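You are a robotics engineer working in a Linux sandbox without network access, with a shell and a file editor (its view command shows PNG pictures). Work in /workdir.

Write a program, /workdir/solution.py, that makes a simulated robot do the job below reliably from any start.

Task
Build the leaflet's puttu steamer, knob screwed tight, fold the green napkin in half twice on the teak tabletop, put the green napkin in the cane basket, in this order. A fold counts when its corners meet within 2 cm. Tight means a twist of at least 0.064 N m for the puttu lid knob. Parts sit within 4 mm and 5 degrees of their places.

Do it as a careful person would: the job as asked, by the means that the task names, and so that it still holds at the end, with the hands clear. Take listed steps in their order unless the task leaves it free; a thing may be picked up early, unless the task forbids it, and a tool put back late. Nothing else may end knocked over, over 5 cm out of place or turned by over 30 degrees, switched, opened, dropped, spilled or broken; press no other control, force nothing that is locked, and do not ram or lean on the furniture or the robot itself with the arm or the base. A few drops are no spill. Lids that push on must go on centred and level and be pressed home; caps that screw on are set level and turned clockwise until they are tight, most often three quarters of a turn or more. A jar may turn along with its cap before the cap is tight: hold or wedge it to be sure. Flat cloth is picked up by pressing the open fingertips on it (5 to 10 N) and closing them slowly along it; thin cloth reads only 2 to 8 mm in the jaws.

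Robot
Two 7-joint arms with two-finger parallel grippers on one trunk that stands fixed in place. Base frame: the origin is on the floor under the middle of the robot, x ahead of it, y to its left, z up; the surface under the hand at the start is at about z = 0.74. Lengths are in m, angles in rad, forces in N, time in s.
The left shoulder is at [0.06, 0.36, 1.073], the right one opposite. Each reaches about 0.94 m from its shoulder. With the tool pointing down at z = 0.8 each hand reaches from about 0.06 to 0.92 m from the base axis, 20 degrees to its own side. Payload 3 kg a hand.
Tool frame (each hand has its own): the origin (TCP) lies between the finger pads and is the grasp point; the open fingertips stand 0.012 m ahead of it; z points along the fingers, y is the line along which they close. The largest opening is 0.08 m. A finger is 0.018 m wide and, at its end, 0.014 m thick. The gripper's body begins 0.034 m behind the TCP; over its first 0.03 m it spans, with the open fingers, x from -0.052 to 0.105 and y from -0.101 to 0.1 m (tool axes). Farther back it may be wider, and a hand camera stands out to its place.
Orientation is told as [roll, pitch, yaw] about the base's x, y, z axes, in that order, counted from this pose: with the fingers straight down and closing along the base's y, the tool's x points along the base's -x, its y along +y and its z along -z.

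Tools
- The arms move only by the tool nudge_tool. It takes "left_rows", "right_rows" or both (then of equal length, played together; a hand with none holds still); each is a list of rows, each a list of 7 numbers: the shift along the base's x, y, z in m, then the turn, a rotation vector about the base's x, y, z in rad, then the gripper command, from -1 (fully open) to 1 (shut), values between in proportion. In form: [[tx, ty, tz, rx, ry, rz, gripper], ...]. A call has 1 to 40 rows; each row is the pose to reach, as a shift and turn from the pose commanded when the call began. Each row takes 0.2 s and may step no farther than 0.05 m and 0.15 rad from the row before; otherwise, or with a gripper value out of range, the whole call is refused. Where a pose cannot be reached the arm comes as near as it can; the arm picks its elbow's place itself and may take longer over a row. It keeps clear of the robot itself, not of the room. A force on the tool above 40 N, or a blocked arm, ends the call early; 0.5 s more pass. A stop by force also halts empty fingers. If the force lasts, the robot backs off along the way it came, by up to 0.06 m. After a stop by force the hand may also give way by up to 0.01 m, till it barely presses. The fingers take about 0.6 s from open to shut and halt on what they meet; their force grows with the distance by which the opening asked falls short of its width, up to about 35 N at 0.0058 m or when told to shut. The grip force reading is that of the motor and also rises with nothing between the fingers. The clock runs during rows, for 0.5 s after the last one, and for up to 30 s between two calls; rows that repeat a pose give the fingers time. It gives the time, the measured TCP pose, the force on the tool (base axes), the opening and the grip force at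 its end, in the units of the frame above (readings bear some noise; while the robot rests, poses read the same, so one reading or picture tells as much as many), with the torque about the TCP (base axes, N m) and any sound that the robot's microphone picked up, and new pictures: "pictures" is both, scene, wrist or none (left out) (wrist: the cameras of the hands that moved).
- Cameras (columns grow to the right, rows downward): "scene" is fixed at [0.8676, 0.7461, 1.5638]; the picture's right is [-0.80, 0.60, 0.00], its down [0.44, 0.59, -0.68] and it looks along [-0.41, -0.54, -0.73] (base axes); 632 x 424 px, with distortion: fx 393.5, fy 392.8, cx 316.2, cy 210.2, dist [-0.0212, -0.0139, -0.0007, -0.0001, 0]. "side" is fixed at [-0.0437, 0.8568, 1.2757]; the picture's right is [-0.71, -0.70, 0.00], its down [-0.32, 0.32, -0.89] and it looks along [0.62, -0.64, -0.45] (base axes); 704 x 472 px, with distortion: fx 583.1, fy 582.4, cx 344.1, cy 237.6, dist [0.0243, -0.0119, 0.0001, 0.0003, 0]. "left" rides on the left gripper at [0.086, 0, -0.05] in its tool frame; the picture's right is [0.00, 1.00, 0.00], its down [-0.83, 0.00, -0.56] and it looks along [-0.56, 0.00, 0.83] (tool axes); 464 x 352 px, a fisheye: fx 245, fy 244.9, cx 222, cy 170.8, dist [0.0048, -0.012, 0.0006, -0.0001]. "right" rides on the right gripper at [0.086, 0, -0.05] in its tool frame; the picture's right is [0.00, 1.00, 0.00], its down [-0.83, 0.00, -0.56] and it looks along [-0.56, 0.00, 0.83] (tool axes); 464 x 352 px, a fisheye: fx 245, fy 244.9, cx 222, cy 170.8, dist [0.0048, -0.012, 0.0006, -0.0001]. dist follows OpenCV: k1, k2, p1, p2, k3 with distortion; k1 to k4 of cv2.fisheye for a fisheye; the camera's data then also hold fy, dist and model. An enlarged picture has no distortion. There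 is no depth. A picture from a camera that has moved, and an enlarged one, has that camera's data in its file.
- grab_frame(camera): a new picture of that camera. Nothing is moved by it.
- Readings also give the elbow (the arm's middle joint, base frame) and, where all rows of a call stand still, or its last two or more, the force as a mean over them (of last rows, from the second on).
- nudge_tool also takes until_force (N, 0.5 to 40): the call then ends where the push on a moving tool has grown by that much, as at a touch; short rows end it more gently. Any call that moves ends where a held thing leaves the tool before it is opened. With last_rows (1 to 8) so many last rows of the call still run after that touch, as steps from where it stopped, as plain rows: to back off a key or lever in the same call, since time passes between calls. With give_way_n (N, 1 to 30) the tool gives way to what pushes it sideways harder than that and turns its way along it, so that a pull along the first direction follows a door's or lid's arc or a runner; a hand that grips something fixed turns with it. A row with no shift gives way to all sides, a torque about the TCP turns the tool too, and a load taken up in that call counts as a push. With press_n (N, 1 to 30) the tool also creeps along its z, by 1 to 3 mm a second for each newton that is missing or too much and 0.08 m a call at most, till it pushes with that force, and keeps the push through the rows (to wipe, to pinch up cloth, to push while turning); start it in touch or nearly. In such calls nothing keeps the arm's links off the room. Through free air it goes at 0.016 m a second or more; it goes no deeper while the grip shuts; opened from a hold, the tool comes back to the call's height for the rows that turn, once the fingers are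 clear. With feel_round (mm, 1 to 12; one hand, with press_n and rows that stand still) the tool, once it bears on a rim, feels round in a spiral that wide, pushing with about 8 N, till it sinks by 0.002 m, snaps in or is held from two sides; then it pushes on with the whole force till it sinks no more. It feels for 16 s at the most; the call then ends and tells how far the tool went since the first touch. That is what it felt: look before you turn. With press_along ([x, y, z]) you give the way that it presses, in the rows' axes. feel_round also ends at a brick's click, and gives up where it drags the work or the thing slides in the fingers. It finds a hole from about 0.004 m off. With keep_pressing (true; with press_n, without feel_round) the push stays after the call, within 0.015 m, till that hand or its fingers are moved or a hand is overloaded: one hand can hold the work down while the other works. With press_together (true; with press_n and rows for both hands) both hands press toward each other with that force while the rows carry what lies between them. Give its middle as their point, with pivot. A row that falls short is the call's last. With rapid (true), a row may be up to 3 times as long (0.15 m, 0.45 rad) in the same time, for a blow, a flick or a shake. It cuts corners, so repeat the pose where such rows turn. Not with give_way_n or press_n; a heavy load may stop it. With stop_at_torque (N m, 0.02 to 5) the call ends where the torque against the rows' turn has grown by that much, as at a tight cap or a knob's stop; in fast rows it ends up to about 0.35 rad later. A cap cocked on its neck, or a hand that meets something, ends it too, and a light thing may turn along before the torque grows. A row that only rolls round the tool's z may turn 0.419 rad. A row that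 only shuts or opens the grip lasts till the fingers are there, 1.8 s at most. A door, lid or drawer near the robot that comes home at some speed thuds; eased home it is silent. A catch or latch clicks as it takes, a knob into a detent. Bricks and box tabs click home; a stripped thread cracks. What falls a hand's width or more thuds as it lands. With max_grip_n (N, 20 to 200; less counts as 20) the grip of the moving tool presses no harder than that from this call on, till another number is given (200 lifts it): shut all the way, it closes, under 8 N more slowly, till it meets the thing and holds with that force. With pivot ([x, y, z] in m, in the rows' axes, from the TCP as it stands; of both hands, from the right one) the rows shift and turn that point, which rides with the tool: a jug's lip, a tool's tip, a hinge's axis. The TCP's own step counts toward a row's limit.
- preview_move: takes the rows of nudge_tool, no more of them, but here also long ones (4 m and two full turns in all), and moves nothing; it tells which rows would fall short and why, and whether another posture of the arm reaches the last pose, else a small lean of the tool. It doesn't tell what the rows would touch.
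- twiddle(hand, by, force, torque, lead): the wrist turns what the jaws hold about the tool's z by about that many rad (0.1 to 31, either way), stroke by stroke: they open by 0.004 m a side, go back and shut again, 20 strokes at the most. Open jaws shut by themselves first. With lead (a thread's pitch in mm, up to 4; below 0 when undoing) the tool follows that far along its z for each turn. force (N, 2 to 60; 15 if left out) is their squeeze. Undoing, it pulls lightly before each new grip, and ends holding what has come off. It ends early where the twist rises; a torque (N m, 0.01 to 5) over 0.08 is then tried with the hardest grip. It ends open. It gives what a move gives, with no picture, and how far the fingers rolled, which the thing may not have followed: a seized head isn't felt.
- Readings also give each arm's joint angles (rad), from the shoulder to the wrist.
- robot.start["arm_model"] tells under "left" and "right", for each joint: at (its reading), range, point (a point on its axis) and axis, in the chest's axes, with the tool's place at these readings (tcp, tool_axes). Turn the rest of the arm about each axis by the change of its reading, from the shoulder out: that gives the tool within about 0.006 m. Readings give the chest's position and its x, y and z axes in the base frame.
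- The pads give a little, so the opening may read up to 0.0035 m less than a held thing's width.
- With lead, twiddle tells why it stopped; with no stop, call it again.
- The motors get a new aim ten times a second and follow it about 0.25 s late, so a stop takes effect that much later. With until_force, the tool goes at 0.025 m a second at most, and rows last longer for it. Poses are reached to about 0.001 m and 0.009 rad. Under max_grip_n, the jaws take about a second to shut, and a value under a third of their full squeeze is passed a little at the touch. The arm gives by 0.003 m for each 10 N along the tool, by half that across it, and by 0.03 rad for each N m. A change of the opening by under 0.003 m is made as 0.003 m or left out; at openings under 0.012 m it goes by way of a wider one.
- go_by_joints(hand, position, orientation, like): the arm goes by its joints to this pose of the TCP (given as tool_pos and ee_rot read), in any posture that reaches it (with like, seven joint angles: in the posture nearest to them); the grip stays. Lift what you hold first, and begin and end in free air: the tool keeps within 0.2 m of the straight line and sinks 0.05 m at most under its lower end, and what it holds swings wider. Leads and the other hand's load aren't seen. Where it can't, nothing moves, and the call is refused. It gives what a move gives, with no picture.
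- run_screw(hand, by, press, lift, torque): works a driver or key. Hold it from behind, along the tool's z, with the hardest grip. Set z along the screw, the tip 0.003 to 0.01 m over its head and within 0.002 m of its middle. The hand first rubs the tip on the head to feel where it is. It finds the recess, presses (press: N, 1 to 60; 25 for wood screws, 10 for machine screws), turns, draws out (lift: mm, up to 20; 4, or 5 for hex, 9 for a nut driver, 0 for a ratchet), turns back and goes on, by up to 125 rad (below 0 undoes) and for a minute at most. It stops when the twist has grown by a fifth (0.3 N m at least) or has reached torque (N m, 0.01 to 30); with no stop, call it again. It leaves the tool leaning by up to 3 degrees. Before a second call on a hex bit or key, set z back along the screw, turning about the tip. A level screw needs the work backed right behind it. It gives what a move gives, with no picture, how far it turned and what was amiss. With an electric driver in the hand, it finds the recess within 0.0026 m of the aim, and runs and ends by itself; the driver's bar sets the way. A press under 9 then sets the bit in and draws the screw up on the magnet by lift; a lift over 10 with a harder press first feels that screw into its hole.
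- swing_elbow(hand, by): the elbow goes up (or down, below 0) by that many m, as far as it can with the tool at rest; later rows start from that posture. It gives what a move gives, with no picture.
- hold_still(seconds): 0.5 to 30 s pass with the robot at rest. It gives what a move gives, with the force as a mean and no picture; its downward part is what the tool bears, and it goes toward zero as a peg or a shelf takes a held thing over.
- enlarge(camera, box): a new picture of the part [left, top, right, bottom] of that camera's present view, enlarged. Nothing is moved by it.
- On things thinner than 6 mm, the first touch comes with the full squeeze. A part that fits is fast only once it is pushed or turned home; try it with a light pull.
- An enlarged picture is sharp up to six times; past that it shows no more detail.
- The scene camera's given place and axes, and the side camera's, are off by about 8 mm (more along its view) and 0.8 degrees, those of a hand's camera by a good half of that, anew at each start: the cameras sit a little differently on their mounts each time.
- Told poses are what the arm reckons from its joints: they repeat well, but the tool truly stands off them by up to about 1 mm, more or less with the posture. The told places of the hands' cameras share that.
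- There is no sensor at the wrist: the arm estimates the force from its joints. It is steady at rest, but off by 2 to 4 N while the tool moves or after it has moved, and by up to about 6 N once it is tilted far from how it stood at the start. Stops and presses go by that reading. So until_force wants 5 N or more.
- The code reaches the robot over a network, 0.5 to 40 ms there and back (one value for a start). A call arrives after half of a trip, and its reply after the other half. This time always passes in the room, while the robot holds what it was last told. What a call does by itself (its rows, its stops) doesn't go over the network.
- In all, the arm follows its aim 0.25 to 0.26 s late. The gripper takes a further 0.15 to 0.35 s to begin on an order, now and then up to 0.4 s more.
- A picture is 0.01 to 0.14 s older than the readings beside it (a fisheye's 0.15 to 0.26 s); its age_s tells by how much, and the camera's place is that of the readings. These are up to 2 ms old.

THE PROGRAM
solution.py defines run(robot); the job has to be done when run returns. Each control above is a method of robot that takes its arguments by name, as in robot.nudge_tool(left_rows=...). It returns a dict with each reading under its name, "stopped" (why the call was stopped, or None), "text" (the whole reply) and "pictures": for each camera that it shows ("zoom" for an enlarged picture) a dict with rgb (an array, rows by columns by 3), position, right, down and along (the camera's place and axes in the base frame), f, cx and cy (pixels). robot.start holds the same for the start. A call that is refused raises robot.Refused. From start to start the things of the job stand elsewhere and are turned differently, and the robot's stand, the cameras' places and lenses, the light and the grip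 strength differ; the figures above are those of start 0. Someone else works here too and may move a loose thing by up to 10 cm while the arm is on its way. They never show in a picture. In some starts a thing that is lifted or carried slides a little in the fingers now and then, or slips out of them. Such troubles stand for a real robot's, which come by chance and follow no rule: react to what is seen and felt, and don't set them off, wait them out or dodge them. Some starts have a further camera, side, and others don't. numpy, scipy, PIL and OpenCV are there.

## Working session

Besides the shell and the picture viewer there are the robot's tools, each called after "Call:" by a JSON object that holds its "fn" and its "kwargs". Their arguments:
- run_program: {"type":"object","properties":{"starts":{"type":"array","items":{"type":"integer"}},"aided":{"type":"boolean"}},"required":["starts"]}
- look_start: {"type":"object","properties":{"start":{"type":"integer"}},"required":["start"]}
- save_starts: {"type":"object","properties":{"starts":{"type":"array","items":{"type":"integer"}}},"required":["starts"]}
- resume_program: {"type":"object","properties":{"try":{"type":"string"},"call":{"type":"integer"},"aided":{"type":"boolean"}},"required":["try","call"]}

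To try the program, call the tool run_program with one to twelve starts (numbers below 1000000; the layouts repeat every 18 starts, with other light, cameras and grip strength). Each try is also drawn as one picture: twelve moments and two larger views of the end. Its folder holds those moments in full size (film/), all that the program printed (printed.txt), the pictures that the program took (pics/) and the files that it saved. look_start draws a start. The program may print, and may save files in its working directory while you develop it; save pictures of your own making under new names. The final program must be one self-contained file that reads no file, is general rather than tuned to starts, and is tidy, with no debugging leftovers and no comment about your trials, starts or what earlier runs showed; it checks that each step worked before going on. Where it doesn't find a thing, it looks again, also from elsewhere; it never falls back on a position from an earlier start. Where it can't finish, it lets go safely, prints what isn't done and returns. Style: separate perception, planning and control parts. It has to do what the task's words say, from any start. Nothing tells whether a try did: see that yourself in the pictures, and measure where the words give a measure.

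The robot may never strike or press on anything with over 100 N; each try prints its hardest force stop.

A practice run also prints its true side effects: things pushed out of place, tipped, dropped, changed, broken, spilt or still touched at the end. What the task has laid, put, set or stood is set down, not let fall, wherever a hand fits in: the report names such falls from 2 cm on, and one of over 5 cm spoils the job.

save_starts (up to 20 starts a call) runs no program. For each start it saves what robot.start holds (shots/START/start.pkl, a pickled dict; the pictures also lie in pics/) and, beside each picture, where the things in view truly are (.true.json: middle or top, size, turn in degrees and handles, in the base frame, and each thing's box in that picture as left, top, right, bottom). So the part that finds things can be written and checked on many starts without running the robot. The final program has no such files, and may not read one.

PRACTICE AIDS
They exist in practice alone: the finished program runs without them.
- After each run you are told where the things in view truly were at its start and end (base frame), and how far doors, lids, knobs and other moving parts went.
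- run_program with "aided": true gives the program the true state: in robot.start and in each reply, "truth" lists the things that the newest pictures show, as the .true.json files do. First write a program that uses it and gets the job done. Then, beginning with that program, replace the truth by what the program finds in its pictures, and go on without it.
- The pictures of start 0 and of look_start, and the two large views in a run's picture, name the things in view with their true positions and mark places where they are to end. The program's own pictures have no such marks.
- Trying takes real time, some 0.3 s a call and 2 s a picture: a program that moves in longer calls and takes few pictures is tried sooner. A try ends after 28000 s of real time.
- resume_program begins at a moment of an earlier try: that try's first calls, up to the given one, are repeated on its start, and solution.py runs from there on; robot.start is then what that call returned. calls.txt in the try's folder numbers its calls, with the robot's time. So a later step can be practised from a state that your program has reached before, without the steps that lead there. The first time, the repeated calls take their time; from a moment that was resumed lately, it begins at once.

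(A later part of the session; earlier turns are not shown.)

```bash
cd /workdir; cat src/48_folding.py src/30_napkin.py
```

```text
# ---------------------------------------------------------------------------
# Planning: folding the napkin and stowing it
# ---------------------------------------------------------------------------

CREASE_INSET, CREASE_OPENING, FOLD_DRAG = 0.018, 0.065, 0.04
LOOP, LOOP_OPENING, LOOP_DIP = 0.036, 0.045, 0.04
LOOSE_INSET, JOINED_INSET = 0.026, 0.012
LEANS = ((0.0, 0.15), (0.15, 0.15), (0.0, 0.3), (0.2, 0.3))


def edge_hang(loose, joined, middle, leans):
    """The hang from loops of all layers at an edge of the folded napkin.

    The edge runs from loose corners to an end of the first fold; the leans are those of the left and the right hand.
    """
    across, span = unit(level(joined - loose)), norm(joined - loose) - LOOSE_INSET - JOINED_INSET
    outward = np.cross(across, UP) * np.sign(np.cross(across, UP) @ (loose - middle))
    edge = frame(at_height(loose + across * (LOOSE_INSET + span / 2), TABLE), heading(outward))
    return Hang(along(edge, LOOP_OPENING / 2 - LOOP), span, HALF - 0.025, HALF, opening=LOOP_OPENING, dip=LOOP_DIP,
                splays=leans if outward[0] > 0 else leans[::-1], pinned=True)


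@dataclass(frozen=True, eq=False)
class Turnover(Carry):
    """A fold made by carrying the held edge over onto the opposite one; the lay's end is where the pinches come down.

    First the napkin is drawn back by the lay's run, which brings a far edge within reach.
    """

    @property
    def start(self):
        return along(self.held, self.lay.run)

    @property
    def hoist(self):
        return self.hands([along(self.start, -0.012, 0.03)] * bool(self.lay.run) + [along(self.start, -0.022, 0.045)], self.hang.span)

    def descent(self, span):
        """An arch so low that the lying half is not pulled."""
        way = norm(self.lay.end.p - self.start.p)
        arch = [(0.045, 0.07), (0.09, 0.105), (way / 2, 0.125), (way - 0.075, 0.1), (way - 0.03, 0.06), (way - 0.005, 0.025), (way, 0.005)]
        edges = [self.start.blend(self.lay.end, gone / way).raised(height) for gone, height in arch]
        rising, falling = self.hands(edges[:2], span), self.hands(edges[2:], span, self.hang.rake)
        return {hand: rising[hand] + falling[hand] for hand in self.sides}

    @property
    def drawn_back(self):
        return replace(self.hang, edge=along(self.start, -0.012, 0.03), opening=0.0)

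    @property
    def brush_end(self):
        """The hang of the hands once they have opened and brushed the loops out."""
        return replace(self.hang, edge=along(self.lay.end, -BRUSH - BRUSH_OPENING / 2), opening=BRUSH_OPENING, dip=self.hang.dip + self.hang.rake)

    @property
    def fold(self):
        return self.start.blend(self.lay.end, 0.5)


def turnover(space, taken, target, leans, rake, drag):
    """The turnover from one edge (loose end, joined end) of the strip to the other."""
    middle = (taken.mean(axis=0) + target.mean(axis=0)) / 2
    hang, under = (edge_hang(*edge, middle, leans) for edge in (taken, target))
    end = under.edge @ frame(vec(0.002 - LOOP_OPENING / 2, (under.span - hang.span) / 2 * np.sign(under.edge.R[:, 1] @ (target[0] - target[1])), 0), np.pi)
    left = 1 if hang.edge.R[0, 0] > 0 else -1
    return Turnover(space, replace(hang, rake=rake), {"left": left, "right": -left}, Lay(along(end, drag), drag))


def turnover_eases(space, options):
    """For each turnover, the ease of its pinches and of its end."""
    room, eases = space.room, np.full(len(options), -1.0)
    lying = np.array([option.fold @ option.hang.footprint for option in options])
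    free = ~(room.on_board(lying, 0.005) | room.in_basket(lying, 0.005) | ~room.is_open_table(lying)).any(axis=1)
    for left in (1, -1):
        chosen = np.flatnonzero(free & [left * option.hang.edge.R[0, 0] > 0.8 for option in options])
        eases[chosen] = 1.0
        for stage, rate in (("hang", pick_eases), ("brush_end", pick_eases), ("drawn_back", hold_eases)):
            if len(chosen):
                eases[chosen] = np.minimum(eases[chosen], rate(space, [getattr(options[i], stage) for i in chosen], {"left": left, "right": -left}))
                chosen = chosen[eases[chosen] > 0]
    return eases


def plan_first_fold(space, sheet, tolerance, last_held):
    """The fold hung from a midline, laid on the teak where the second fold can be made.

    The hem that lands underneath has to be flat, or it would be tucked in; it should not be the one last held.
    """
    def sequel(_, lays):
        best = np.full(len(lays), -np.inf)
        edges = np.array([[(0.02 - HALF, way * HALF, 0), (0.02, way * HALF, 0)] for way in (1, -1)])
        for (taken, target), drag in itertools.product((edges, edges[::-1]), (0.0, 0.04, 0.08, 0.12)):
            ease = turnover_eases(space, [turnover(space, lay.end @ taken, lay.end @ target, LEANS[2], RAKE, drag) for lay in lays])
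            best = np.maximum(best, np.where(ease > 0, 3 * ease.clip(None, 0.7) - 6 * drag, -np.inf))
        return best

    ranked = []
    for k, (start, end) in enumerate(HEMS[:, [0, -1]]):
        under, over = sheet.gaps[k].max(), sheet.gaps[k - 2].max()
        if under < tolerance and over < tolerance + 0.004 and sheet.gaps.max() < tolerance + 0.012:
            hang = hang_between(*sheet.place(np.outer((0.5, -0.5), end - start)), HALF + FINGERTIP - CREASE_OPENING / 2, NAPKIN_SIDE,
                                opening=CREASE_OPENING, dip=0.0)
            likeness = hang.edge.R[:, 0] @ last_held.R[:, 0] if last_held else 0.0
            ranked.append((under + 0.5 * over + 0.008 * abs(likeness) + 0.003 * likeness, replace(hang, span=hang.span - 2 * CREASE_INSET)))
    hangs = [hang for _, hang in sorted(ranked, key=lambda entry: entry[0])]
    return first_feasible(space, hangs, lambda hang: table_lays(space.room, hang, FOLD_DRAG, True), sequel)


def plan_second_fold(space, napkin, fold, shunned):
    """The turnover of a napkin whose first fold faces the x of that frame; it brings the loose corners exactly together."""
    ends = napkin.corners_round(fold)[[[3, 0], [2, 1]]]
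    options = [turnover(space, *edges, *way) for edges in (ends, ends[::-1]) for way in itertools.product(LEANS, (0.0, RAKE), np.arange(0, 0.17, 0.02))]
    ranked = []
    for option, ease in zip(options, turnover_eases(space, options)):
        tried = sum(option.hang.apart(hang) < 0.06 for hang in shunned)
        if ease > 0:
            ranked.append((3 * min(ease, 0.8) - 2 * sum(option.hang.splays) - option.hang.rake - 8 * option.lay.run - 0.7 * tried + 0.2 * option.hang.edge.R[0, 0], option))
    for _, option in sorted(ranked, key=lambda entry: -entry[0]):
        hoist, descent = option.hoist, option.descent(option.hang.span)
        if space.path_ease({hand: hoist[hand] + descent[hand] for hand in HANDS}, 0.0) > 0:
            return option
    return None


def plan_stowing(space, napkin, folds):
    """The carry that takes the folded napkin into the basket by the edge with its four corners, or else by those alone."""
    joined, loose = sorted(napkin.corners_round(folds[1])[2:], key=lambda corner: -corner @ folds[0].R[:, 0])
    hangs = [edge_hang(loose, joined, napkin.middle, leans) for leans in LEANS]
    hangs = [hangs[i] for i in np.argsort([0.6 * sum(hang.splays) for hang in hangs] - best_pick_eases(space, hangs).clip(None, 0.8))] * TWO_HANDED[0]
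    corner = frame(at_height(loose, TABLE), heading(loose - napkin.middle))
    hangs.append(Hang(along(corner, -0.018), 0.0, 0.22, 0.2, opening=0.055, dip=LOOP_DIP, pinned=True))

    def lays(hang):
        first, ends = (0.0, (0.052, 0.06)) if hang.span else (np.pi / 4, (0.075, 0.085))
        return [Lay(space.room.basket @ frame(np.zeros(3), first + quarter * np.pi / 2 + skew) @ frame(vec(end, side, 0), 0), hang.length + 0.06,
                    -2 * abs(skew) - 10 * abs(side) + 10 * end)
                for quarter in range(4) for skew in (-0.2, -0.1, 0, 0.1, 0.2) for side in (-0.01, 0, 0.01) for end in ends]

    return first_feasible(space, hangs, lays)


TWO_HANDED = [True]


# ---------------------------------------------------------------------------
# Perception: the napkin
# ---------------------------------------------------------------------------

NAPKIN_SIDE = 0.36
HALF = NAPKIN_SIDE / 2
PLAID_STRIPE, PLAID_PERIOD = 0.011, 0.05
OUTLINE_STEP = 0.002
SQUARE = np.array([(1, -1), (1, 1), (-1, 1), (-1, -1)])
HEMS = HALF * np.linspace(np.roll(SQUARE, 1, axis=0), SQUARE, 6, axis=1)


@dataclass(frozen=True, eq=False)
class Tip:
    """A point of the outline that sticks out, the two edges that leave it, and how much it looks like a corner."""
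    index: int
    p: np.ndarray
    edges: np.ndarray
    likeness: float

    @property
    def may_be_corner(self):
        return self.likeness > 0.5 or self.edges[0] @ self.edges[1] > 0

    @property
    def inward(self):
        return unit(self.edges.sum(axis=0))


def is_green(plan):
    return plan.morph(plan.seen & (plan.yellowness > 0.35) & (plan.warmth < 0.3), cv2.MORPH_OPEN, 0.003)


def napkin_patch(plan):
    body = largest_patch(plan.morph(is_green(plan), cv2.MORPH_CLOSE, 0.021))
    if body.sum() * plan.step ** 2 < 0.004:
        raise StepFailed("the napkin is not in sight")
    return body


def rough_napkin(view):
    """Points round the napkin, wherever on the table the view shows it; none where it does not."""
    plan = whole_table(view)
    try:
        return plan.outline(napkin_patch(plan))[::10]
    except StepFailed:
        return np.empty((0, 3))


def cloth_share(view, points):
    """The share of these points of the teak that the view shows to be covered."""
    return np.mean(sample(view.colours[..., WARMTH], view.project(points)) < LEAST_WARMTH)


def evenly_spaced(loop, spacing):
    loop = ndimage.gaussian_filter1d(loop, 1.0, axis=0, mode="wrap")
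    loop = np.r_[loop, loop[:1]]
    along = np.r_[0, np.cumsum(norm(np.diff(loop, axis=0)))]
    return np.stack([np.interp(np.arange(0, along[-1], spacing), along, values) for values in loop.T], axis=1)


class Napkin:
    """The napkin as it lies; its outline runs anticlockwise."""

    def __init__(self, plan, front):
        self.plan = plan
        body = napkin_patch(plan)
        cloth = plan.seen & (plan.warmth < LEAST_WARMTH) & plan.morph(body, cv2.MORPH_DILATE, 0.025) & (body | (plan.grid[..., 0] > front + 0.004))
        self.mask = largest_patch(plan.morph(cloth, cv2.MORPH_OPEN, 0.003) | body)
        self.share = self.mask.sum() * plan.step ** 2 / NAPKIN_SIDE ** 2
        self.whole = not (plan.morph(self.mask, cv2.MORPH_DILATE, 0.007) & ~np.pad(plan.seen[1:-1, 1:-1], 1)).any()
        self.stripes = np.clip(1.25 - 1.5 * plan.yellowness / np.percentile(plan.yellowness[body], 65), 0, 1) * self.mask
        self.outline = evenly_spaced(plan.outline(self.mask), OUTLINE_STEP)
        self.middle = plan.grid[self.mask].mean(axis=0)
        self.tangents = unit(np.roll(self.outline, -6, axis=0) - np.roll(self.outline, 6, axis=0))

    def run(self, index, steps):
        return np.take(self.outline, index + np.asarray(steps), axis=0, mode="wrap")

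    def tips(self):
        ahead, behind = np.roll(self.outline, -12, axis=0) - self.outline, np.roll(self.outline, 12, axis=0) - self.outline
        sharpness = np.where(np.cross(ahead, behind)[:, 2] > 0, (unit(ahead) * unit(behind)).sum(axis=1), -1)
        peaks = (sharpness > -0.85) & (sharpness == ndimage.maximum_filter1d(sharpness, 17, mode="wrap"))
        return [self.tip_at(i) for i in np.flatnonzero(peaks)]

    def tip_at(self, index):
        runs = [self.run(index, way * np.arange(3, 24)) for way in (1, -1)]
        edges = np.array([unit(run[-8:].mean(axis=0) - run[:8].mean(axis=0)) for run in runs])
        first, second = (run.mean(axis=0) for run in runs)
        meeting = first + edges[0] * np.linalg.lstsq(edges.T, second - first, rcond=None)[0][0]
        point = meeting if norm(meeting - self.outline[index]) < 0.006 else self.outline[index]
        return Tip(index, point, edges, self.corner_likeness(point, edges))

    def corner_likeness(self, point, edges):
        """How well the plaid at a tip matches that of a corner which lies flat (1 at best)."""
        u, v = np.meshgrid(*[np.arange(0.003, 0.056, 0.002)] * 2)
        patch = point + u[..., None] * edges[0] + v[..., None] * edges[1]
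        stripes, inside = self.plan.at(self.stripes, patch), self.plan.at(self.mask, patch)
        best = 0.0
        for first, second in itertools.product(np.arange(0.021, 0.039, 0.002), repeat=2):
            pattern = np.maximum(np.abs(u - first) < PLAID_STRIPE / 2, np.abs(v - second) < PLAID_STRIPE / 2)
            best = max(best, np.corrcoef(pattern.ravel(), stripes.ravel() + 1e-9 * u.ravel())[0, 1])
        return best * inside.mean() * np.clip(2 - 2 * abs(edges[0] @ edges[1]) / 0.8, 0, 1)

    def hem(self):
        """For each point of the outline, whether a stripe keeps beside it as it does along a hem."""
        depths = np.arange(0.006, 0.056, 0.002)
        across = self.plan.at(self.stripes, self.outline[:, None] + depths[:, None] * np.cross(UP, self.tangents)[:, None])
        across = ndimage.median_filter(across, size=(17, 1), mode="wrap")
        likeness = np.array([across[:, np.abs(depths - margin) < 0.0035].mean(axis=1) - 2 * across[:, np.abs(depths - margin) > 0.009].mean(axis=1)
                             for margin in (0.022, 0.025, 0.032, 0.035)])
        steady = ndimage.grey_opening(likeness, size=(1, 23), mode="wrap").max(axis=0) > 0.3
        return ndimage.grey_closing(steady, size=13, mode="wrap")

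    def is_folded(self, times):
        """Whether the outline is the rectangle that so many folds leave."""
        sides = bounding_rectangle(self.outline)[1]
        expected = vec(NAPKIN_SIDE if times < 2 else HALF, NAPKIN_SIDE if times < 1 else HALF)
        return bool(self.share * NAPKIN_SIDE ** 2 > 0.88 * sides.prod() and (sides > 0.87 * expected).all() and (sides < expected + 0.02).all())

    def corners_round(self, facing):
        """The corners of a folded napkin, anticlockwise; the first two end the side that faces the x of that frame."""
        middle = bounding_rectangle(self.outline)[0]
        middle = frame(middle.p, heading(facing.R[:, 0]) + wrap(4 * (heading(middle.R[:, 0]) - heading(facing.R[:, 0]))) / 4)
        corners = []
        for signs in SQUARE:
            local = (middle.inverse() @ self.outline)[:, :2] * signs
            depths = local.max(axis=0) - local
            beside = [(depths[:, 1 - axis] > 0.008) & (depths[:, 1 - axis] < 0.045) & (depths[:, axis] < 0.06) for axis in (0, 1)]
            corners.append([*(signs * [np.percentile(local[near, axis], 75) if near.any() else local[:, axis].max() for axis, near in enumerate(beside)]), 0])
        return middle @ np.array(corners)


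class Sheet:
    """A napkin that lies about flat, measured by its plaid.

    Cloth coordinates run along the stripes from their middle crossing. `shortfall` tells, for points all round
    the hem, how much cloth is missing there because it is turned over or under.
    """

    def __init__(self, napkin):
        plan, wave = napkin.plan, 2 * np.pi / PLAID_PERIOD
        points, weights = plan.grid[napkin.mask][::11], napkin.stripes[napkin.mask][::11]
        angles = np.radians(np.arange(180))
        strength = np.abs((weights - weights.mean()) @ np.exp(1j * wave * points[:, :2] @ [np.cos(angles), np.sin(angles)]))
        self.frame = frame(napkin.middle, angles[np.argmax(strength[:90] + strength[90:])])
        self.steps = np.arange(-0.23, 0.23, 0.002)
        local = np.dstack([*np.meshgrid(self.steps, self.steps, indexing="ij"), np.zeros((len(self.steps),) * 2)])
        stripes = plan.at((napkin.stripes - 0.3).clip(0) * plan.morph(napkin.mask, cv2.MORPH_ERODE, 0.013), self.frame @ local)
        self.warp = np.zeros_like(local)
        for axis, along in enumerate(((1, 9), (9, 1))):
            phases = ndimage.gaussian_filter(ndimage.grey_opening(stripes, along) * np.exp(-1j * wave * local[..., axis]), 8, truncate=8)
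            self.warp[..., axis] = (np.angle(phases.sum()) + np.angle(phases / phases.sum())) / wave
        outline = self.frame.inverse() @ napkin.outline
        outline = (outline + self.warp_at(outline))[:, :2]
        middles = []
        for axis in (0, 1):
            reaches = vec(*(np.percentile(way * outline[way * outline[:, axis] > np.abs(outline[:, 1 - axis]), axis], 80) for way in (1, -1)))
            middles.append(min((-0.005, 0.005), key=lambda shift: np.sqrt(np.abs(reaches - (HALF + shift, HALF - shift))).sum()))
        self.centre = np.array(middles)
        self.seen = cKDTree(outline - self.centre)

    def warp_at(self, local):
        cells = np.clip(np.round((local[..., :2] - self.steps[0]) / 0.002).astype(int), 0, len(self.steps) - 1)
        return self.warp[cells[..., 0], cells[..., 1]]

    def place(self, coordinates):
        """Where the cloth with these coordinates, counted from the napkin's middle, lies or would lie if it were flat."""
        local = np.insert(self.centre + coordinates, 2, 0.0, axis=-1)
        return self.frame @ (local - self.warp_at(local - self.warp_at(local)))

    def shortfall(self, coordinates):
        return self.seen.query(coordinates)[0]

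    def lack(self, coordinates):
        """The way from the nearest point of the outline to these coordinates."""
        return coordinates - self.seen.data[self.seen.query(coordinates)[1]]

    def gaps(self):
        """The shortfalls along each of the four hems."""
        return self.shortfall(HEMS)
```

```bash
cd /workdir; cat src/60_rig.py src/62_pilot.py src/42_clearance.py
```

```text
# ---------------------------------------------------------------------------
# Control: the robot's calls
# ---------------------------------------------------------------------------

ROW_TIME = 0.2
MAX_ROWS = 40
ARM_STIFFNESS = 4500


class Rig:
    """The robot with its latest readings, moved by absolute poses."""

    def __init__(self, robot):
        self.robot = robot
        self.readings = dict(robot.start)
        chest = Pose(np.array(self.readings["chest position"]), np.array(self.readings["chest axes"]).T)
        self.arms = {hand: ArmModel(robot.start["arm_model"][hand], chest) for hand in HANDS}
        self.opening = {hand: FULL_OPENING if self.width(hand) > 0.02 else 0.0 for hand in HANDS}

    def call(self, control, **arguments):
        try:
            reply = getattr(self.robot, control)(**arguments)
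        except self.robot.Refused as refusal:
            raise StepFailed(f"{control} was refused: {refusal}") from refusal
        self.readings.update(reply)
        return reply

    def pose(self, hand):
        axes = Rotation.from_euler("xyz", self.readings[hand + "_ee_rot"]).as_matrix() @ FINGERS_DOWN
        return Pose(np.array(self.readings[hand + "_tool_pos"]), axes)

    def joints(self, hand):
        return np.array(self.readings[hand + "_joint angles"])

    def width(self, hand):
        return self.readings[hand + "_grip_width"]

    def force(self, hand):
        return np.array(self.readings[hand + "_wrist_force"])

    def torque(self, hand):
        return np.array(self.readings[hand + "_wrist_torque"])

    def wait(self, seconds):
        self.call("hold_still", seconds=seconds)

    def play(self, steps, go_on=False, **options):
        """Play {hand: [(pose, opening), ...]} and give the last reply; with go_on, a loss of what is held does not end it."""
        total, done = len(next(iter(steps.values()))), 0
        while True:
            rows = {}
            for hand, row_goals in steps.items():
                start = self.pose(hand)
                rows[hand] = np.array([np.r_[pose.p - start.p, turn_vector(pose.R @ start.R.T), 1 - 2 * opening / FULL_OPENING]
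                                       for pose, opening in row_goals[done:done + MAX_ROWS]])
                if done and norm(rows[hand][0, :3]) > 0.045:
                    return self.play({hand: [(self.pose(hand).blend(goals[done][0], 0.5), goals[done][1]), *goals[done:]]
                                      for hand, goals in steps.items()}, go_on, **options)
            turned = np.max([norm(r[:, 3:6]) for r in rows.values()], axis=0)
            count = int(np.argmax(turned > 2.8)) or len(turned)
            reply = self.call("nudge_tool", **{hand + "_rows": r[:count].tolist() for hand, r in rows.items()}, **options)
            lost = go_on and re.search(r"row (\d+).*left the tool", reply["stopped"] or "")
            done += int(lost[1]) if lost else count
            for hand, row_goals in steps.items():
                self.opening[hand] = row_goals[done - 1][1]
            if lost:
                reply["stopped"] = None
            if done == total or reply["stopped"] or "out of reach" in reply["text"]:
                return reply

    def follow(self, paths, speed=0.2, spin=0.6, rest=0, **options):
        """Take the hands through their waypoints {hand: [pose, ...]} together."""
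        steps = {hand: [] for hand in paths}
        legs = {hand: list(itertools.pairwise([self.pose(hand), *path])) for hand, path in paths.items()}
        for leg in zip(*legs.values()):
            seconds = max(max(norm(b.p - a.p) / speed, norm(turn_vector(b.R @ a.R.T)) / spin) for a, b in leg)
            count = max(1, int(np.ceil(seconds / ROW_TIME - 0.1)))
            for hand, (a, b) in zip(paths, leg):
                steps[hand] += [(a.blend(b, (i + 1) / count), self.opening[hand]) for i in range(count)]
        return self.play({hand: rows + rows[-1:] * rest for hand, rows in steps.items()}, **options)

    def glide(self, paths, within=0.003, lever=0.06, **options):
        """As follow, but the hands have to arrive; a small miss is corrected. A miss in angle counts with the lever."""
        for _ in range(3):
            reply = self.follow(paths, **options)
            paths = {hand: path[-1:] for hand, path in paths.items()}
            miss = max(max(norm(self.pose(hand).p - goal.p), lever * norm(turn_vector(self.pose(hand).R @ goal.R.T)))
                       for hand, (goal,) in paths.items())
            if reply["stopped"] or miss < within or "out of reach" in reply["text"]:
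                break
        if reply["stopped"] or miss > 0.006:
            raise StepFailed(f"a hand did not get to its place ({reply['stopped'] or 'out of reach'})")

    def move(self, hand, *path, **options):
        return self.glide({hand: path}, **options)

    def swing(self, hand, pose):
        """Go to a pose in free air, by the joints where the arm has to change its posture."""
        joints, margin = (x[0] for x in self.arms[hand].solve([pose]))
        if margin < 0:
            raise StepFailed(f"the {hand} hand cannot reach {np.round(pose.p, 2)}")
        angles = Rotation.from_matrix(pose.R @ FINGERS_DOWN).as_euler("xyz")
        self.call("go_by_joints", hand=hand, position=pose.p.tolist(), orientation=angles.tolist(), like=joints.tolist())

    def bear_down(self, hands, force, gap):
        """Press the fingertips, which stand over a surface by about the gap, on it with about that force."""
        unloaded = {hand: self.force(hand)[2] for hand in hands}
        for step in range(4):
            missing = {hand: force - self.force(hand)[2] + idle for hand, idle in unloaded.items()}
            if max(map(abs, missing.values())) < 0.35 * force:
                return
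            depths = {hand: np.clip(missing[hand] / ARM_STIFFNESS, -0.002, 0.002) + gap * (step == 0) for hand in hands}
            self.play({hand: [(self.pose(hand).raised(-depth), self.opening[hand])] for hand, depth in depths.items()}, go_on=True)

    def jaws(self, hands, *openings, **options):
        """Take the fingers of the hands through the openings."""
        return self.play({hand: [(self.pose(hand), opening) for opening in openings] for hand in hands}, go_on=True, **options)


# ---------------------------------------------------------------------------
# Control: moving about the room and looking
# ---------------------------------------------------------------------------

class Pilot:
    """Takes the hands from place to place and keeps the picture of the room."""

    def __init__(self, robot):
        self.rig, self.room, self.mount = Rig(robot), Room(), Mount()

    def space(self, without=()):
        return Space(self.rig.arms, self.room, without)

    def travel(self, hand, goal):
        """Go to the goal, straight if it is near and the way is free, else over everything and down on it from above."""
        rig, space = self.rig, self.space()
        if space.is_short_way(hand, rig.pose(hand), goal, rig.joints(hand)):
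            rig.move(hand, goal, spin=0.7)
            return
        up, over = space.route(hand, rig.pose(hand), goal, rig.opening[hand])
        if norm(up.p - rig.pose(hand).p) > 0.005:
            rig.follow({hand: [up]})
        try:
            rig.swing(hand, over)
        except StepFailed:
            rig.swing(hand, space.parked(hand))
            rig.swing(hand, over)
        if norm(goal.p - rig.pose(hand).p) > 0.004:
            rig.move(hand, goal)

    def park(self, hand):
        place = self.space().parked(hand)
        if norm(self.rig.pose(hand).p - place.p) > 0.05:
            self.travel(hand, place)

    def lens(self):
        return self.rig.call("grab_frame", camera=LOOKER)["pictures"][LOOKER]

    def glance(self, hand):
        """The whole picture of a hand's camera; that of the hand which does not look about is taken to show mostly teak."""
        rig = self.rig
        view = View(rig.call("grab_frame", camera=hand)["pictures"][hand], rig.pose(hand), rig.width(hand), self.mount)
        if hand != LOOKER:
            view.mount = Mount(cast=colour_cast(view))
        return view

    def picture(self, points, margin):
        """A picture from the looking hand, enlarged round the points."""
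        rig = self.rig
        tool, opening = rig.pose(LOOKER), rig.width(LOOKER)
        pixels = vec(self.lens["cx"], self.lens["cy"]) + self.lens["f"] * sight_angles(tool, points)
        border = self.lens["f"] * margin / norm(points.mean(axis=0) - tool @ CAMERA_MOUNT)
        box = np.array([pixels.min(axis=0) - border, pixels.max(axis=0) + border]).clip(0, self.lens["rgb"].shape[1::-1])
        return View(rig.call("enlarge", camera=LOOKER, box=box.astype(int).ravel().tolist())["pictures"]["zoom"], tool, opening, self.mount)

    def look(self, points, margin, distances, elevations, yaws=ALL_ROUND):
        self.park(other(LOOKER))
        self.travel(LOOKER, plan_look(self.space(), self.rig.joints(LOOKER), points, distances, elevations, yaws))
        self.rig.wait(0.5)
        return self.picture(points, margin)

    def look_round(self, points, margin, distances, elevations, count):
        """Pictures of the points from so many sides, as far apart as can be reached, so that the camera's errors cancel."""
        views = [self.look(points, margin, distances, elevations)]
        for apart in (2.9, 2.3, 1.5, 1.5, 1.0)[2 * (count > 2):]:
            taken = np.array([heading(points.mean(axis=0) - view.told.p) for view in views])
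            if len(views) < count:
                with contextlib.suppress(StepFailed):
                    views.append(self.look(points, margin, distances, elevations, ALL_ROUND[np.abs(wrap(ALL_ROUND[:, None] - taken)).min(axis=1) > apart]))
        return views

    def overviews(self):
        """Pictures of the whole table from high up."""
        self.park(other(LOOKER))
        for side in (0.2, 0.35, 0.05):
            self.travel(LOOKER, viewpoint(vec(0.56, side, TABLE), 0.58, np.pi, 1.5, 0.1))
            self.rig.wait(0.5)
            yield self.glance(LOOKER)

    def overlook(self):
        """Find the table and its furniture in one picture, and give that picture."""
        for view in self.overviews():
            try:
                self.mount.cast = colour_cast(view)
                vars(self.room).update(vars(find_room(view)))
                return view
            except StepFailed as trouble:
                print(f"Looking over the table: {trouble}.")
        raise StepFailed("the table with the board and the basket cannot be made out")

    def survey(self):
        """Find everything, and with the board as a gauge the true place of the hand's camera."""
        room, overview = self.room, self.overlook()
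        views = self.look_round(room.board @ (BOARD.corners * (1.15, 1.5, 1)), 0.02, (0.42, 0.38, 0.46), (1.2, 1.35, 1.05), 3)
        board = fit({BOARD: room.board}, [overview, *views], (0.012, 0.008, 0.005, 0.003, 0.002, 0.0015), mount=self.mount)[BOARD]
        vars(room).update(vars(find_room(overview)), board=board, napkin=rough_napkin(overview))
        for part in (POT, LID, NOZZLE, CUP, SIEVE, KNOB):
            pose = find_part(part, views, room)
            if pose is not None:
                room.parts[part] = pose
        room.parts = fit({BOARD: board, **room.parts}, [overview, *views], FINE, mount=self.mount)
        room.board = room.parts.pop(BOARD)
        for part in PARTS:
            if part not in room.parts:
                room.parts[part] = self.search(part)

    def search(self, part):
        """Look for a part ever farther from where it was last seen."""
        room = self.room
        first = room.parts[part].p if part in room.parts else room.board.p
        middles = [first, *sorted((vec(room.front + 0.24, y, TABLE) for y in np.arange(-0.2, room.ends[1] - 0.1, 0.25)), key=lambda p: norm(p - first))]
        for middle, size in zip(middles, [0.15] + [0.24] * len(middles)):
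            pose = find_part(part, self.look_round(middle + ring(size, 0, 8), 0.02, (0.38, 0.43, 0.33), (1.2, 1.35, 1.05), 2), room)
            if pose is not None:
                return pose
        raise StepFailed(f"the {part.name} is nowhere to be seen")

    def inspect(self, part, pose):
        """The part's pose as seen from close by, or None if it is not there."""
        middle = np.array([pose @ (UP * part.height / 2)])
        margin = 0.03 + (0.09 if part.handle else max(part.radius, part.height / 2))
        distances = 0.16 + part.height / 2 + vec(0, 0.03, 0.07, 0.12)
        views = self.look_round(middle, margin, distances, (1.15, 1.0, 1.3), 2)
        pose = find_part(part, views, self.room)
        if part is not KNOB or pose is None:
            return pose
        if right_way_up(pose, views) is None:
            yaws = heading(pose.axis) + np.add.outer((0, np.pi), (0, -0.25, 0.25, -0.45, 0.45)).ravel()
            views.append(self.look(middle, margin, distances, (0.65, 0.8), yaws))
            pose = refine(part, pose, views)[0]
        return right_way_up(pose, views) or pose

    def locate(self, part):
        """Find the part, wherever it is now, and note its pose."""
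        for attempt in range(3):
            if attempt or part not in self.room.parts:
                self.room.parts[part] = self.search(part)
            pose = self.inspect(part, self.room.parts[part])
            if pose is not None:
                self.room.parts[part] = pose
                return pose
        raise StepFailed(f"the {part.name} cannot be made out")


# ---------------------------------------------------------------------------
# Planning: room for the hand and the arm
# ---------------------------------------------------------------------------

ARM_BALLS = 8


def hand_boxes(opening):
    """The gripper as boxes (low corner, high corner) in the tool frame; the four of the fingers come first."""
    half = opening / 2
    boxes = []
    for side in (-1, 1):
        boxes.append([(-0.009, side * half, -0.008), (0.009, side * (half + 0.014), FINGERTIP)])
        boxes.append([(-0.011, side * half, -0.034), (0.011, side * (half + 0.027), -0.008)])
    boxes += [[(-0.03, -0.102, -0.11), (0.03, 0.102, -0.034)], [(-0.053, -0.04, -0.11), (0.107, 0.04, -0.034)],
              [(-0.06, -0.06, -0.25), (0.06, 0.06, -0.11)]]
    return np.sort(np.array(boxes), axis=1)


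def hand_clearance(poses, boxes, points, most=0.03):
    """For each pose, the least distance from the boxes to the points."""
    room = np.full(len(poses), most)
    middles, halves = boxes.mean(axis=1).astype(np.float32), (np.diff(boxes, axis=1)[:, 0] / 2).astype(np.float32)
    for i, pose in enumerate(poses):
        local = ((points - pose.p) @ pose.R).astype(np.float32)
        local = local[((local > boxes[:, 0].min(axis=0) - most) & (local < boxes[:, 1].max(axis=0) + most)).all(axis=1)]
        if len(local):
            outside = np.abs(local[:, None] - middles) - halves
            room[i] = min(most, (norm(np.maximum(outside, 0)) + np.minimum(outside.max(axis=2), 0)).min())
    return room


def arm_balls(arm, joints):
    """The arm from the elbow to the fingers as balls, the hand's last: centres for each row of joint angles, and radii."""
    p, R, points, axes = arm.forward(joints)
    elbow, wrist, side = points[:, 3], points[:, 4], axes[:, 5]
    balls = [(wrist + share * (elbow - wrist) + offset * side, radius) for share, offset, radius in (
        (1.0, 0.0, 0.075), (0.75, 0.0, 0.075), (0.5, 0.02, 0.062), (0.25, 0.05, 0.062), (0.0, 0.065, 0.062), (0.0, -0.025, 0.062))]
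    balls += [(p + R @ vec(*place), radius) for *place, radius in (
        (0, 0, -0.24, 0.055), (0, 0, -0.18, 0.055), (0, 0.035, -0.125, 0.05), (0, -0.035, -0.125, 0.05),
        (0, 0, -0.07, 0.038), (0, 0.07, -0.07, 0.038), (0, -0.07, -0.07, 0.038), (0.086, 0, -0.055, 0.026),
        (0, 0.03, -0.012, 0.022), (0, -0.03, -0.012, 0.022))]
    return np.stack([centre for centre, _ in balls], axis=1), np.array([radius for _, radius in balls])


def gap_between(first, second):
    """The least gap between two sets of balls, row by row."""
    (a, a_radii), (b, b_radii) = first, second
    return (norm(a[:, :, None] - b[:, None]) - a_radii[:, None] - b_radii).min(axis=(1, 2))


class Space:
    """Judges hand poses by their ease: 1 where there is room to spare, below 0 where the pose cannot be taken."""

    def __init__(self, arms, room, without=()):
        self.arms, self.room = arms, room
        self.points = room.obstacles(without)
        self.tree = cKDTree(self.points)

    def parked(self, hand):
        return Pose(vec(0.4, 0.55, 1.13) if hand == "left" else vec(0.38, self.room.ends[0] + 0.18, 1.05), pointing_down())

    def hand_room(self, poses, opening, most=0.03):
        boxes = hand_boxes(opening)
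        corners = np.array([corner for box in boxes[4:] for corner in itertools.product(*box.T)])
        corners = np.array([pose @ corners for pose in poses])
        to_room = np.minimum(corners[..., 2] - self.room.floor(corners), self.room.to_walls(corners) - 0.02).min(axis=1)
        return np.minimum(hand_clearance(poses, boxes, self.points, most), to_room)

    def arm_room(self, hand, joints):
        centres, radii = arm_balls(self.arms[hand], joints)
        to_things = np.minimum(self.tree.query(centres, distance_upper_bound=0.15)[0], centres[..., 2] - TABLE)
        return (np.minimum(self.room.to_walls(centres), to_things) - radii)[:, :ARM_BALLS].min(axis=1)

    def ease(self, hand, poses, opening, berth=0.012):
        """The ease of each pose, and the joint angles for it."""
        joints, margin = self.arms[hand].solve(poses)
        ease = np.minimum((margin - 0.02) / 0.15, self.arm_room(hand, joints) / 0.03).clip(None, 1)
        open_ones = np.flatnonzero(ease > 0)
        if len(open_ones):
            room = self.hand_room([poses[i] for i in open_ones], opening, berth + 0.002)
            ease[open_ones] = np.minimum(ease[open_ones], (room - 0.002) / berth)
        return ease, joints

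    def mutual_ease(self, joints, least_gap=-0.002):
        """The ease that the two arms leave each other, for rows of joint angles {hand: rows}."""
        return ((gap_between(*(arm_balls(self.arms[hand], joints[hand]) for hand in HANDS)) - least_gap) / 0.03).clip(None, 1)

    def lone_ease(self, hand, poses, opening, berth=0.012):
        """As ease, while the other hand is parked."""
        ease, joints = self.ease(hand, poses, opening, berth)
        idle = self.arms[other(hand)].solve([self.parked(other(hand))])[0]
        return np.minimum(ease, self.mutual_ease({hand: joints, other(hand): idle}, 0.012)), joints

    def path_ease(self, paths, opening):
        """The least ease along the paths {hand: poses}, which are to be followed without a change of posture."""
        solved = {hand: (self.ease if len(paths) == 2 else self.lone_ease)(hand, path, opening) for hand, path in paths.items()}
        joints = {hand: rows for hand, (_, rows) in solved.items()}
        if max(np.abs(np.diff(rows, axis=0)).max() for rows in joints.values()) > 1.5:
            return -1.0
        return min([ease.min() for ease, _ in solved.values()] + ([self.mutual_ease(joints).min()] if len(paths) == 2 else []))

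    def relaxed(self, hand, pose, least_lean=0.0):
        """The pose leaned so that the wrist is within easy reach and before the shelf; the higher the hand, the more it may lean."""
        shoulder = self.arms[hand].shoulder
        outward = level(pose.p - shoulder)
        wrist = shoulder + unit(outward) * np.clip(norm(outward), 0.36, 0.7 - 0.35 * max(0.0, pose.p[2] - 1.0))
        if pose.p[2] > SHELF_UNDERSIDE - 0.42:
            wrist[0] = min(wrist[0], self.room.front + SHELF_SETBACK - 0.14)
        lean = level(pose.p - wrist) / 0.22
        most = np.clip(4 * (pose.p[2] - TABLE - 0.04), least_lean, 0.8)
        return pose.nudged(np.r_[0, 0, 0, np.cross(unit(lean), UP) * min(norm(lean), most)])

    def lifted(self, hand, pose, height):
        """The pose raised to at least that height, and kept off the shoulder, where the arm could not fold enough."""
        rise = max(0.0, height - pose.p[2])
        outward = level(pose.p - 0.2 * pose.axis - self.arms[hand].shoulder)
        return pose.shifted(UP * rise + unit(outward) * np.clip(0.33 - norm(outward), 0, rise / 2))

    def is_short_way(self, hand, start, goal, joints):
        """Whether the hand can go straight to a near goal with room to spare, and the arm's posture has not strayed."""
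        if norm(goal.p - start.p) > 0.2 or norm(turn_vector(goal.R @ start.R.T)) > 2.2:
            return False
        ease, angles = self.lone_ease(hand, [start.blend(goal, share) for share in np.linspace(0, 1, 12)], FULL_OPENING, 0.02)
        return ease[1:-1].min() > 0.5 and np.abs(np.diff(np.r_[[joints], angles], axis=0)).max() < 0.4

    def route(self, hand, start, goal, opening):
        """The lowest poses over start and goal between which the arm can swing by its joints."""
        arm, routes = self.arms[hand], []
        for height in np.arange(0.88, 1.2, 0.06):
            ends = [self.lifted(hand, pose, height) for pose in (start, goal)]
            joints, margins = arm.solve(ends)
            between = np.linspace(*joints, 14)[1:-1]
            poses = [Pose(p, R) for p, R in zip(*arm.forward(between)[:2])]
            room = min(self.arm_room(hand, between).min(), self.hand_room(poses, opening, 0.05).min())
            routes.append((min(room, 0.04) - (margins[1] < 0) - 0.5 * (margins[0] < 0), ends))
            if routes[-1][0] >= 0.04:
                break
        return max(routes, key=lambda route: route[0])[1]


# ---------------------------------------------------------------------------
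# Planning: where to look from
# ---------------------------------------------------------------------------

LOOKER = "left"
ALL_ROUND = np.arange(24) * np.pi / 12


def viewpoint(point, distance, yaw, elevation, above_axis=0.2):
    """The tool pose from which the hand camera sees the point a little above its axis, clear of the fingers."""
    R = turn(UP * yaw) @ turn(vec(0, elevation - np.pi / 2 + CAMERA_SLANT - above_axis, 0)) @ FINGERS_DOWN
    sight = vec(-np.sin(CAMERA_SLANT - above_axis), 0, np.cos(CAMERA_SLANT - above_axis))
    return Pose(point - R @ (distance * sight + CAMERA_MOUNT), R)


def sight_angles(tool, points):
    """The angles (to the right, downward) at which the hand camera sees the points."""
    local = (tool.inverse() @ points - CAMERA_MOUNT) @ turn(vec(0, -CAMERA_SLANT, 0))
    off_axis = np.arctan2(norm(local[:, :2]), local[:, 2])
    return unit(local[:, 1::-1] * (1, -1)) * off_axis[:, None]


def share_in_sight(tool, points):
    right, down = sight_angles(tool, points).T
    return np.mean((np.abs(right) < 0.85) & (down > -0.67) & (down < 0.28))


def plan_look(space, joints, points, distances, elevations, yaws):
    """The easiest pose from which the looking hand sees the points; joints are its present angles."""
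    middle = (points.min(axis=0) + points.max(axis=0)) / 2
    options = list(itertools.product(enumerate(distances), enumerate(elevations), yaws))
    poses = [viewpoint(middle, distance, yaw, elevation) for (_, distance), (_, elevation), yaw in options]
    if not poses:
        raise StepFailed("there is no side left from which to look")
    ease, angles = space.lone_ease(LOOKER, poses, FULL_OPENING, 0.025)
    ranks = np.array([first + second for (first, _), (second, _), _ in options])
    shown = np.array([share_in_sight(pose, points) for pose in poses])
    score = np.where(ease > 0, np.minimum(ease, 0.7) + 3 * shown - 0.1 * ranks - 0.03 * np.abs(angles - joints).max(axis=1), -np.inf)
    if not np.isfinite(score.max()):
        raise StepFailed(f"there is no place from which to look at {np.round(middle, 2)}")
    return poses[np.argmax(score)]
```

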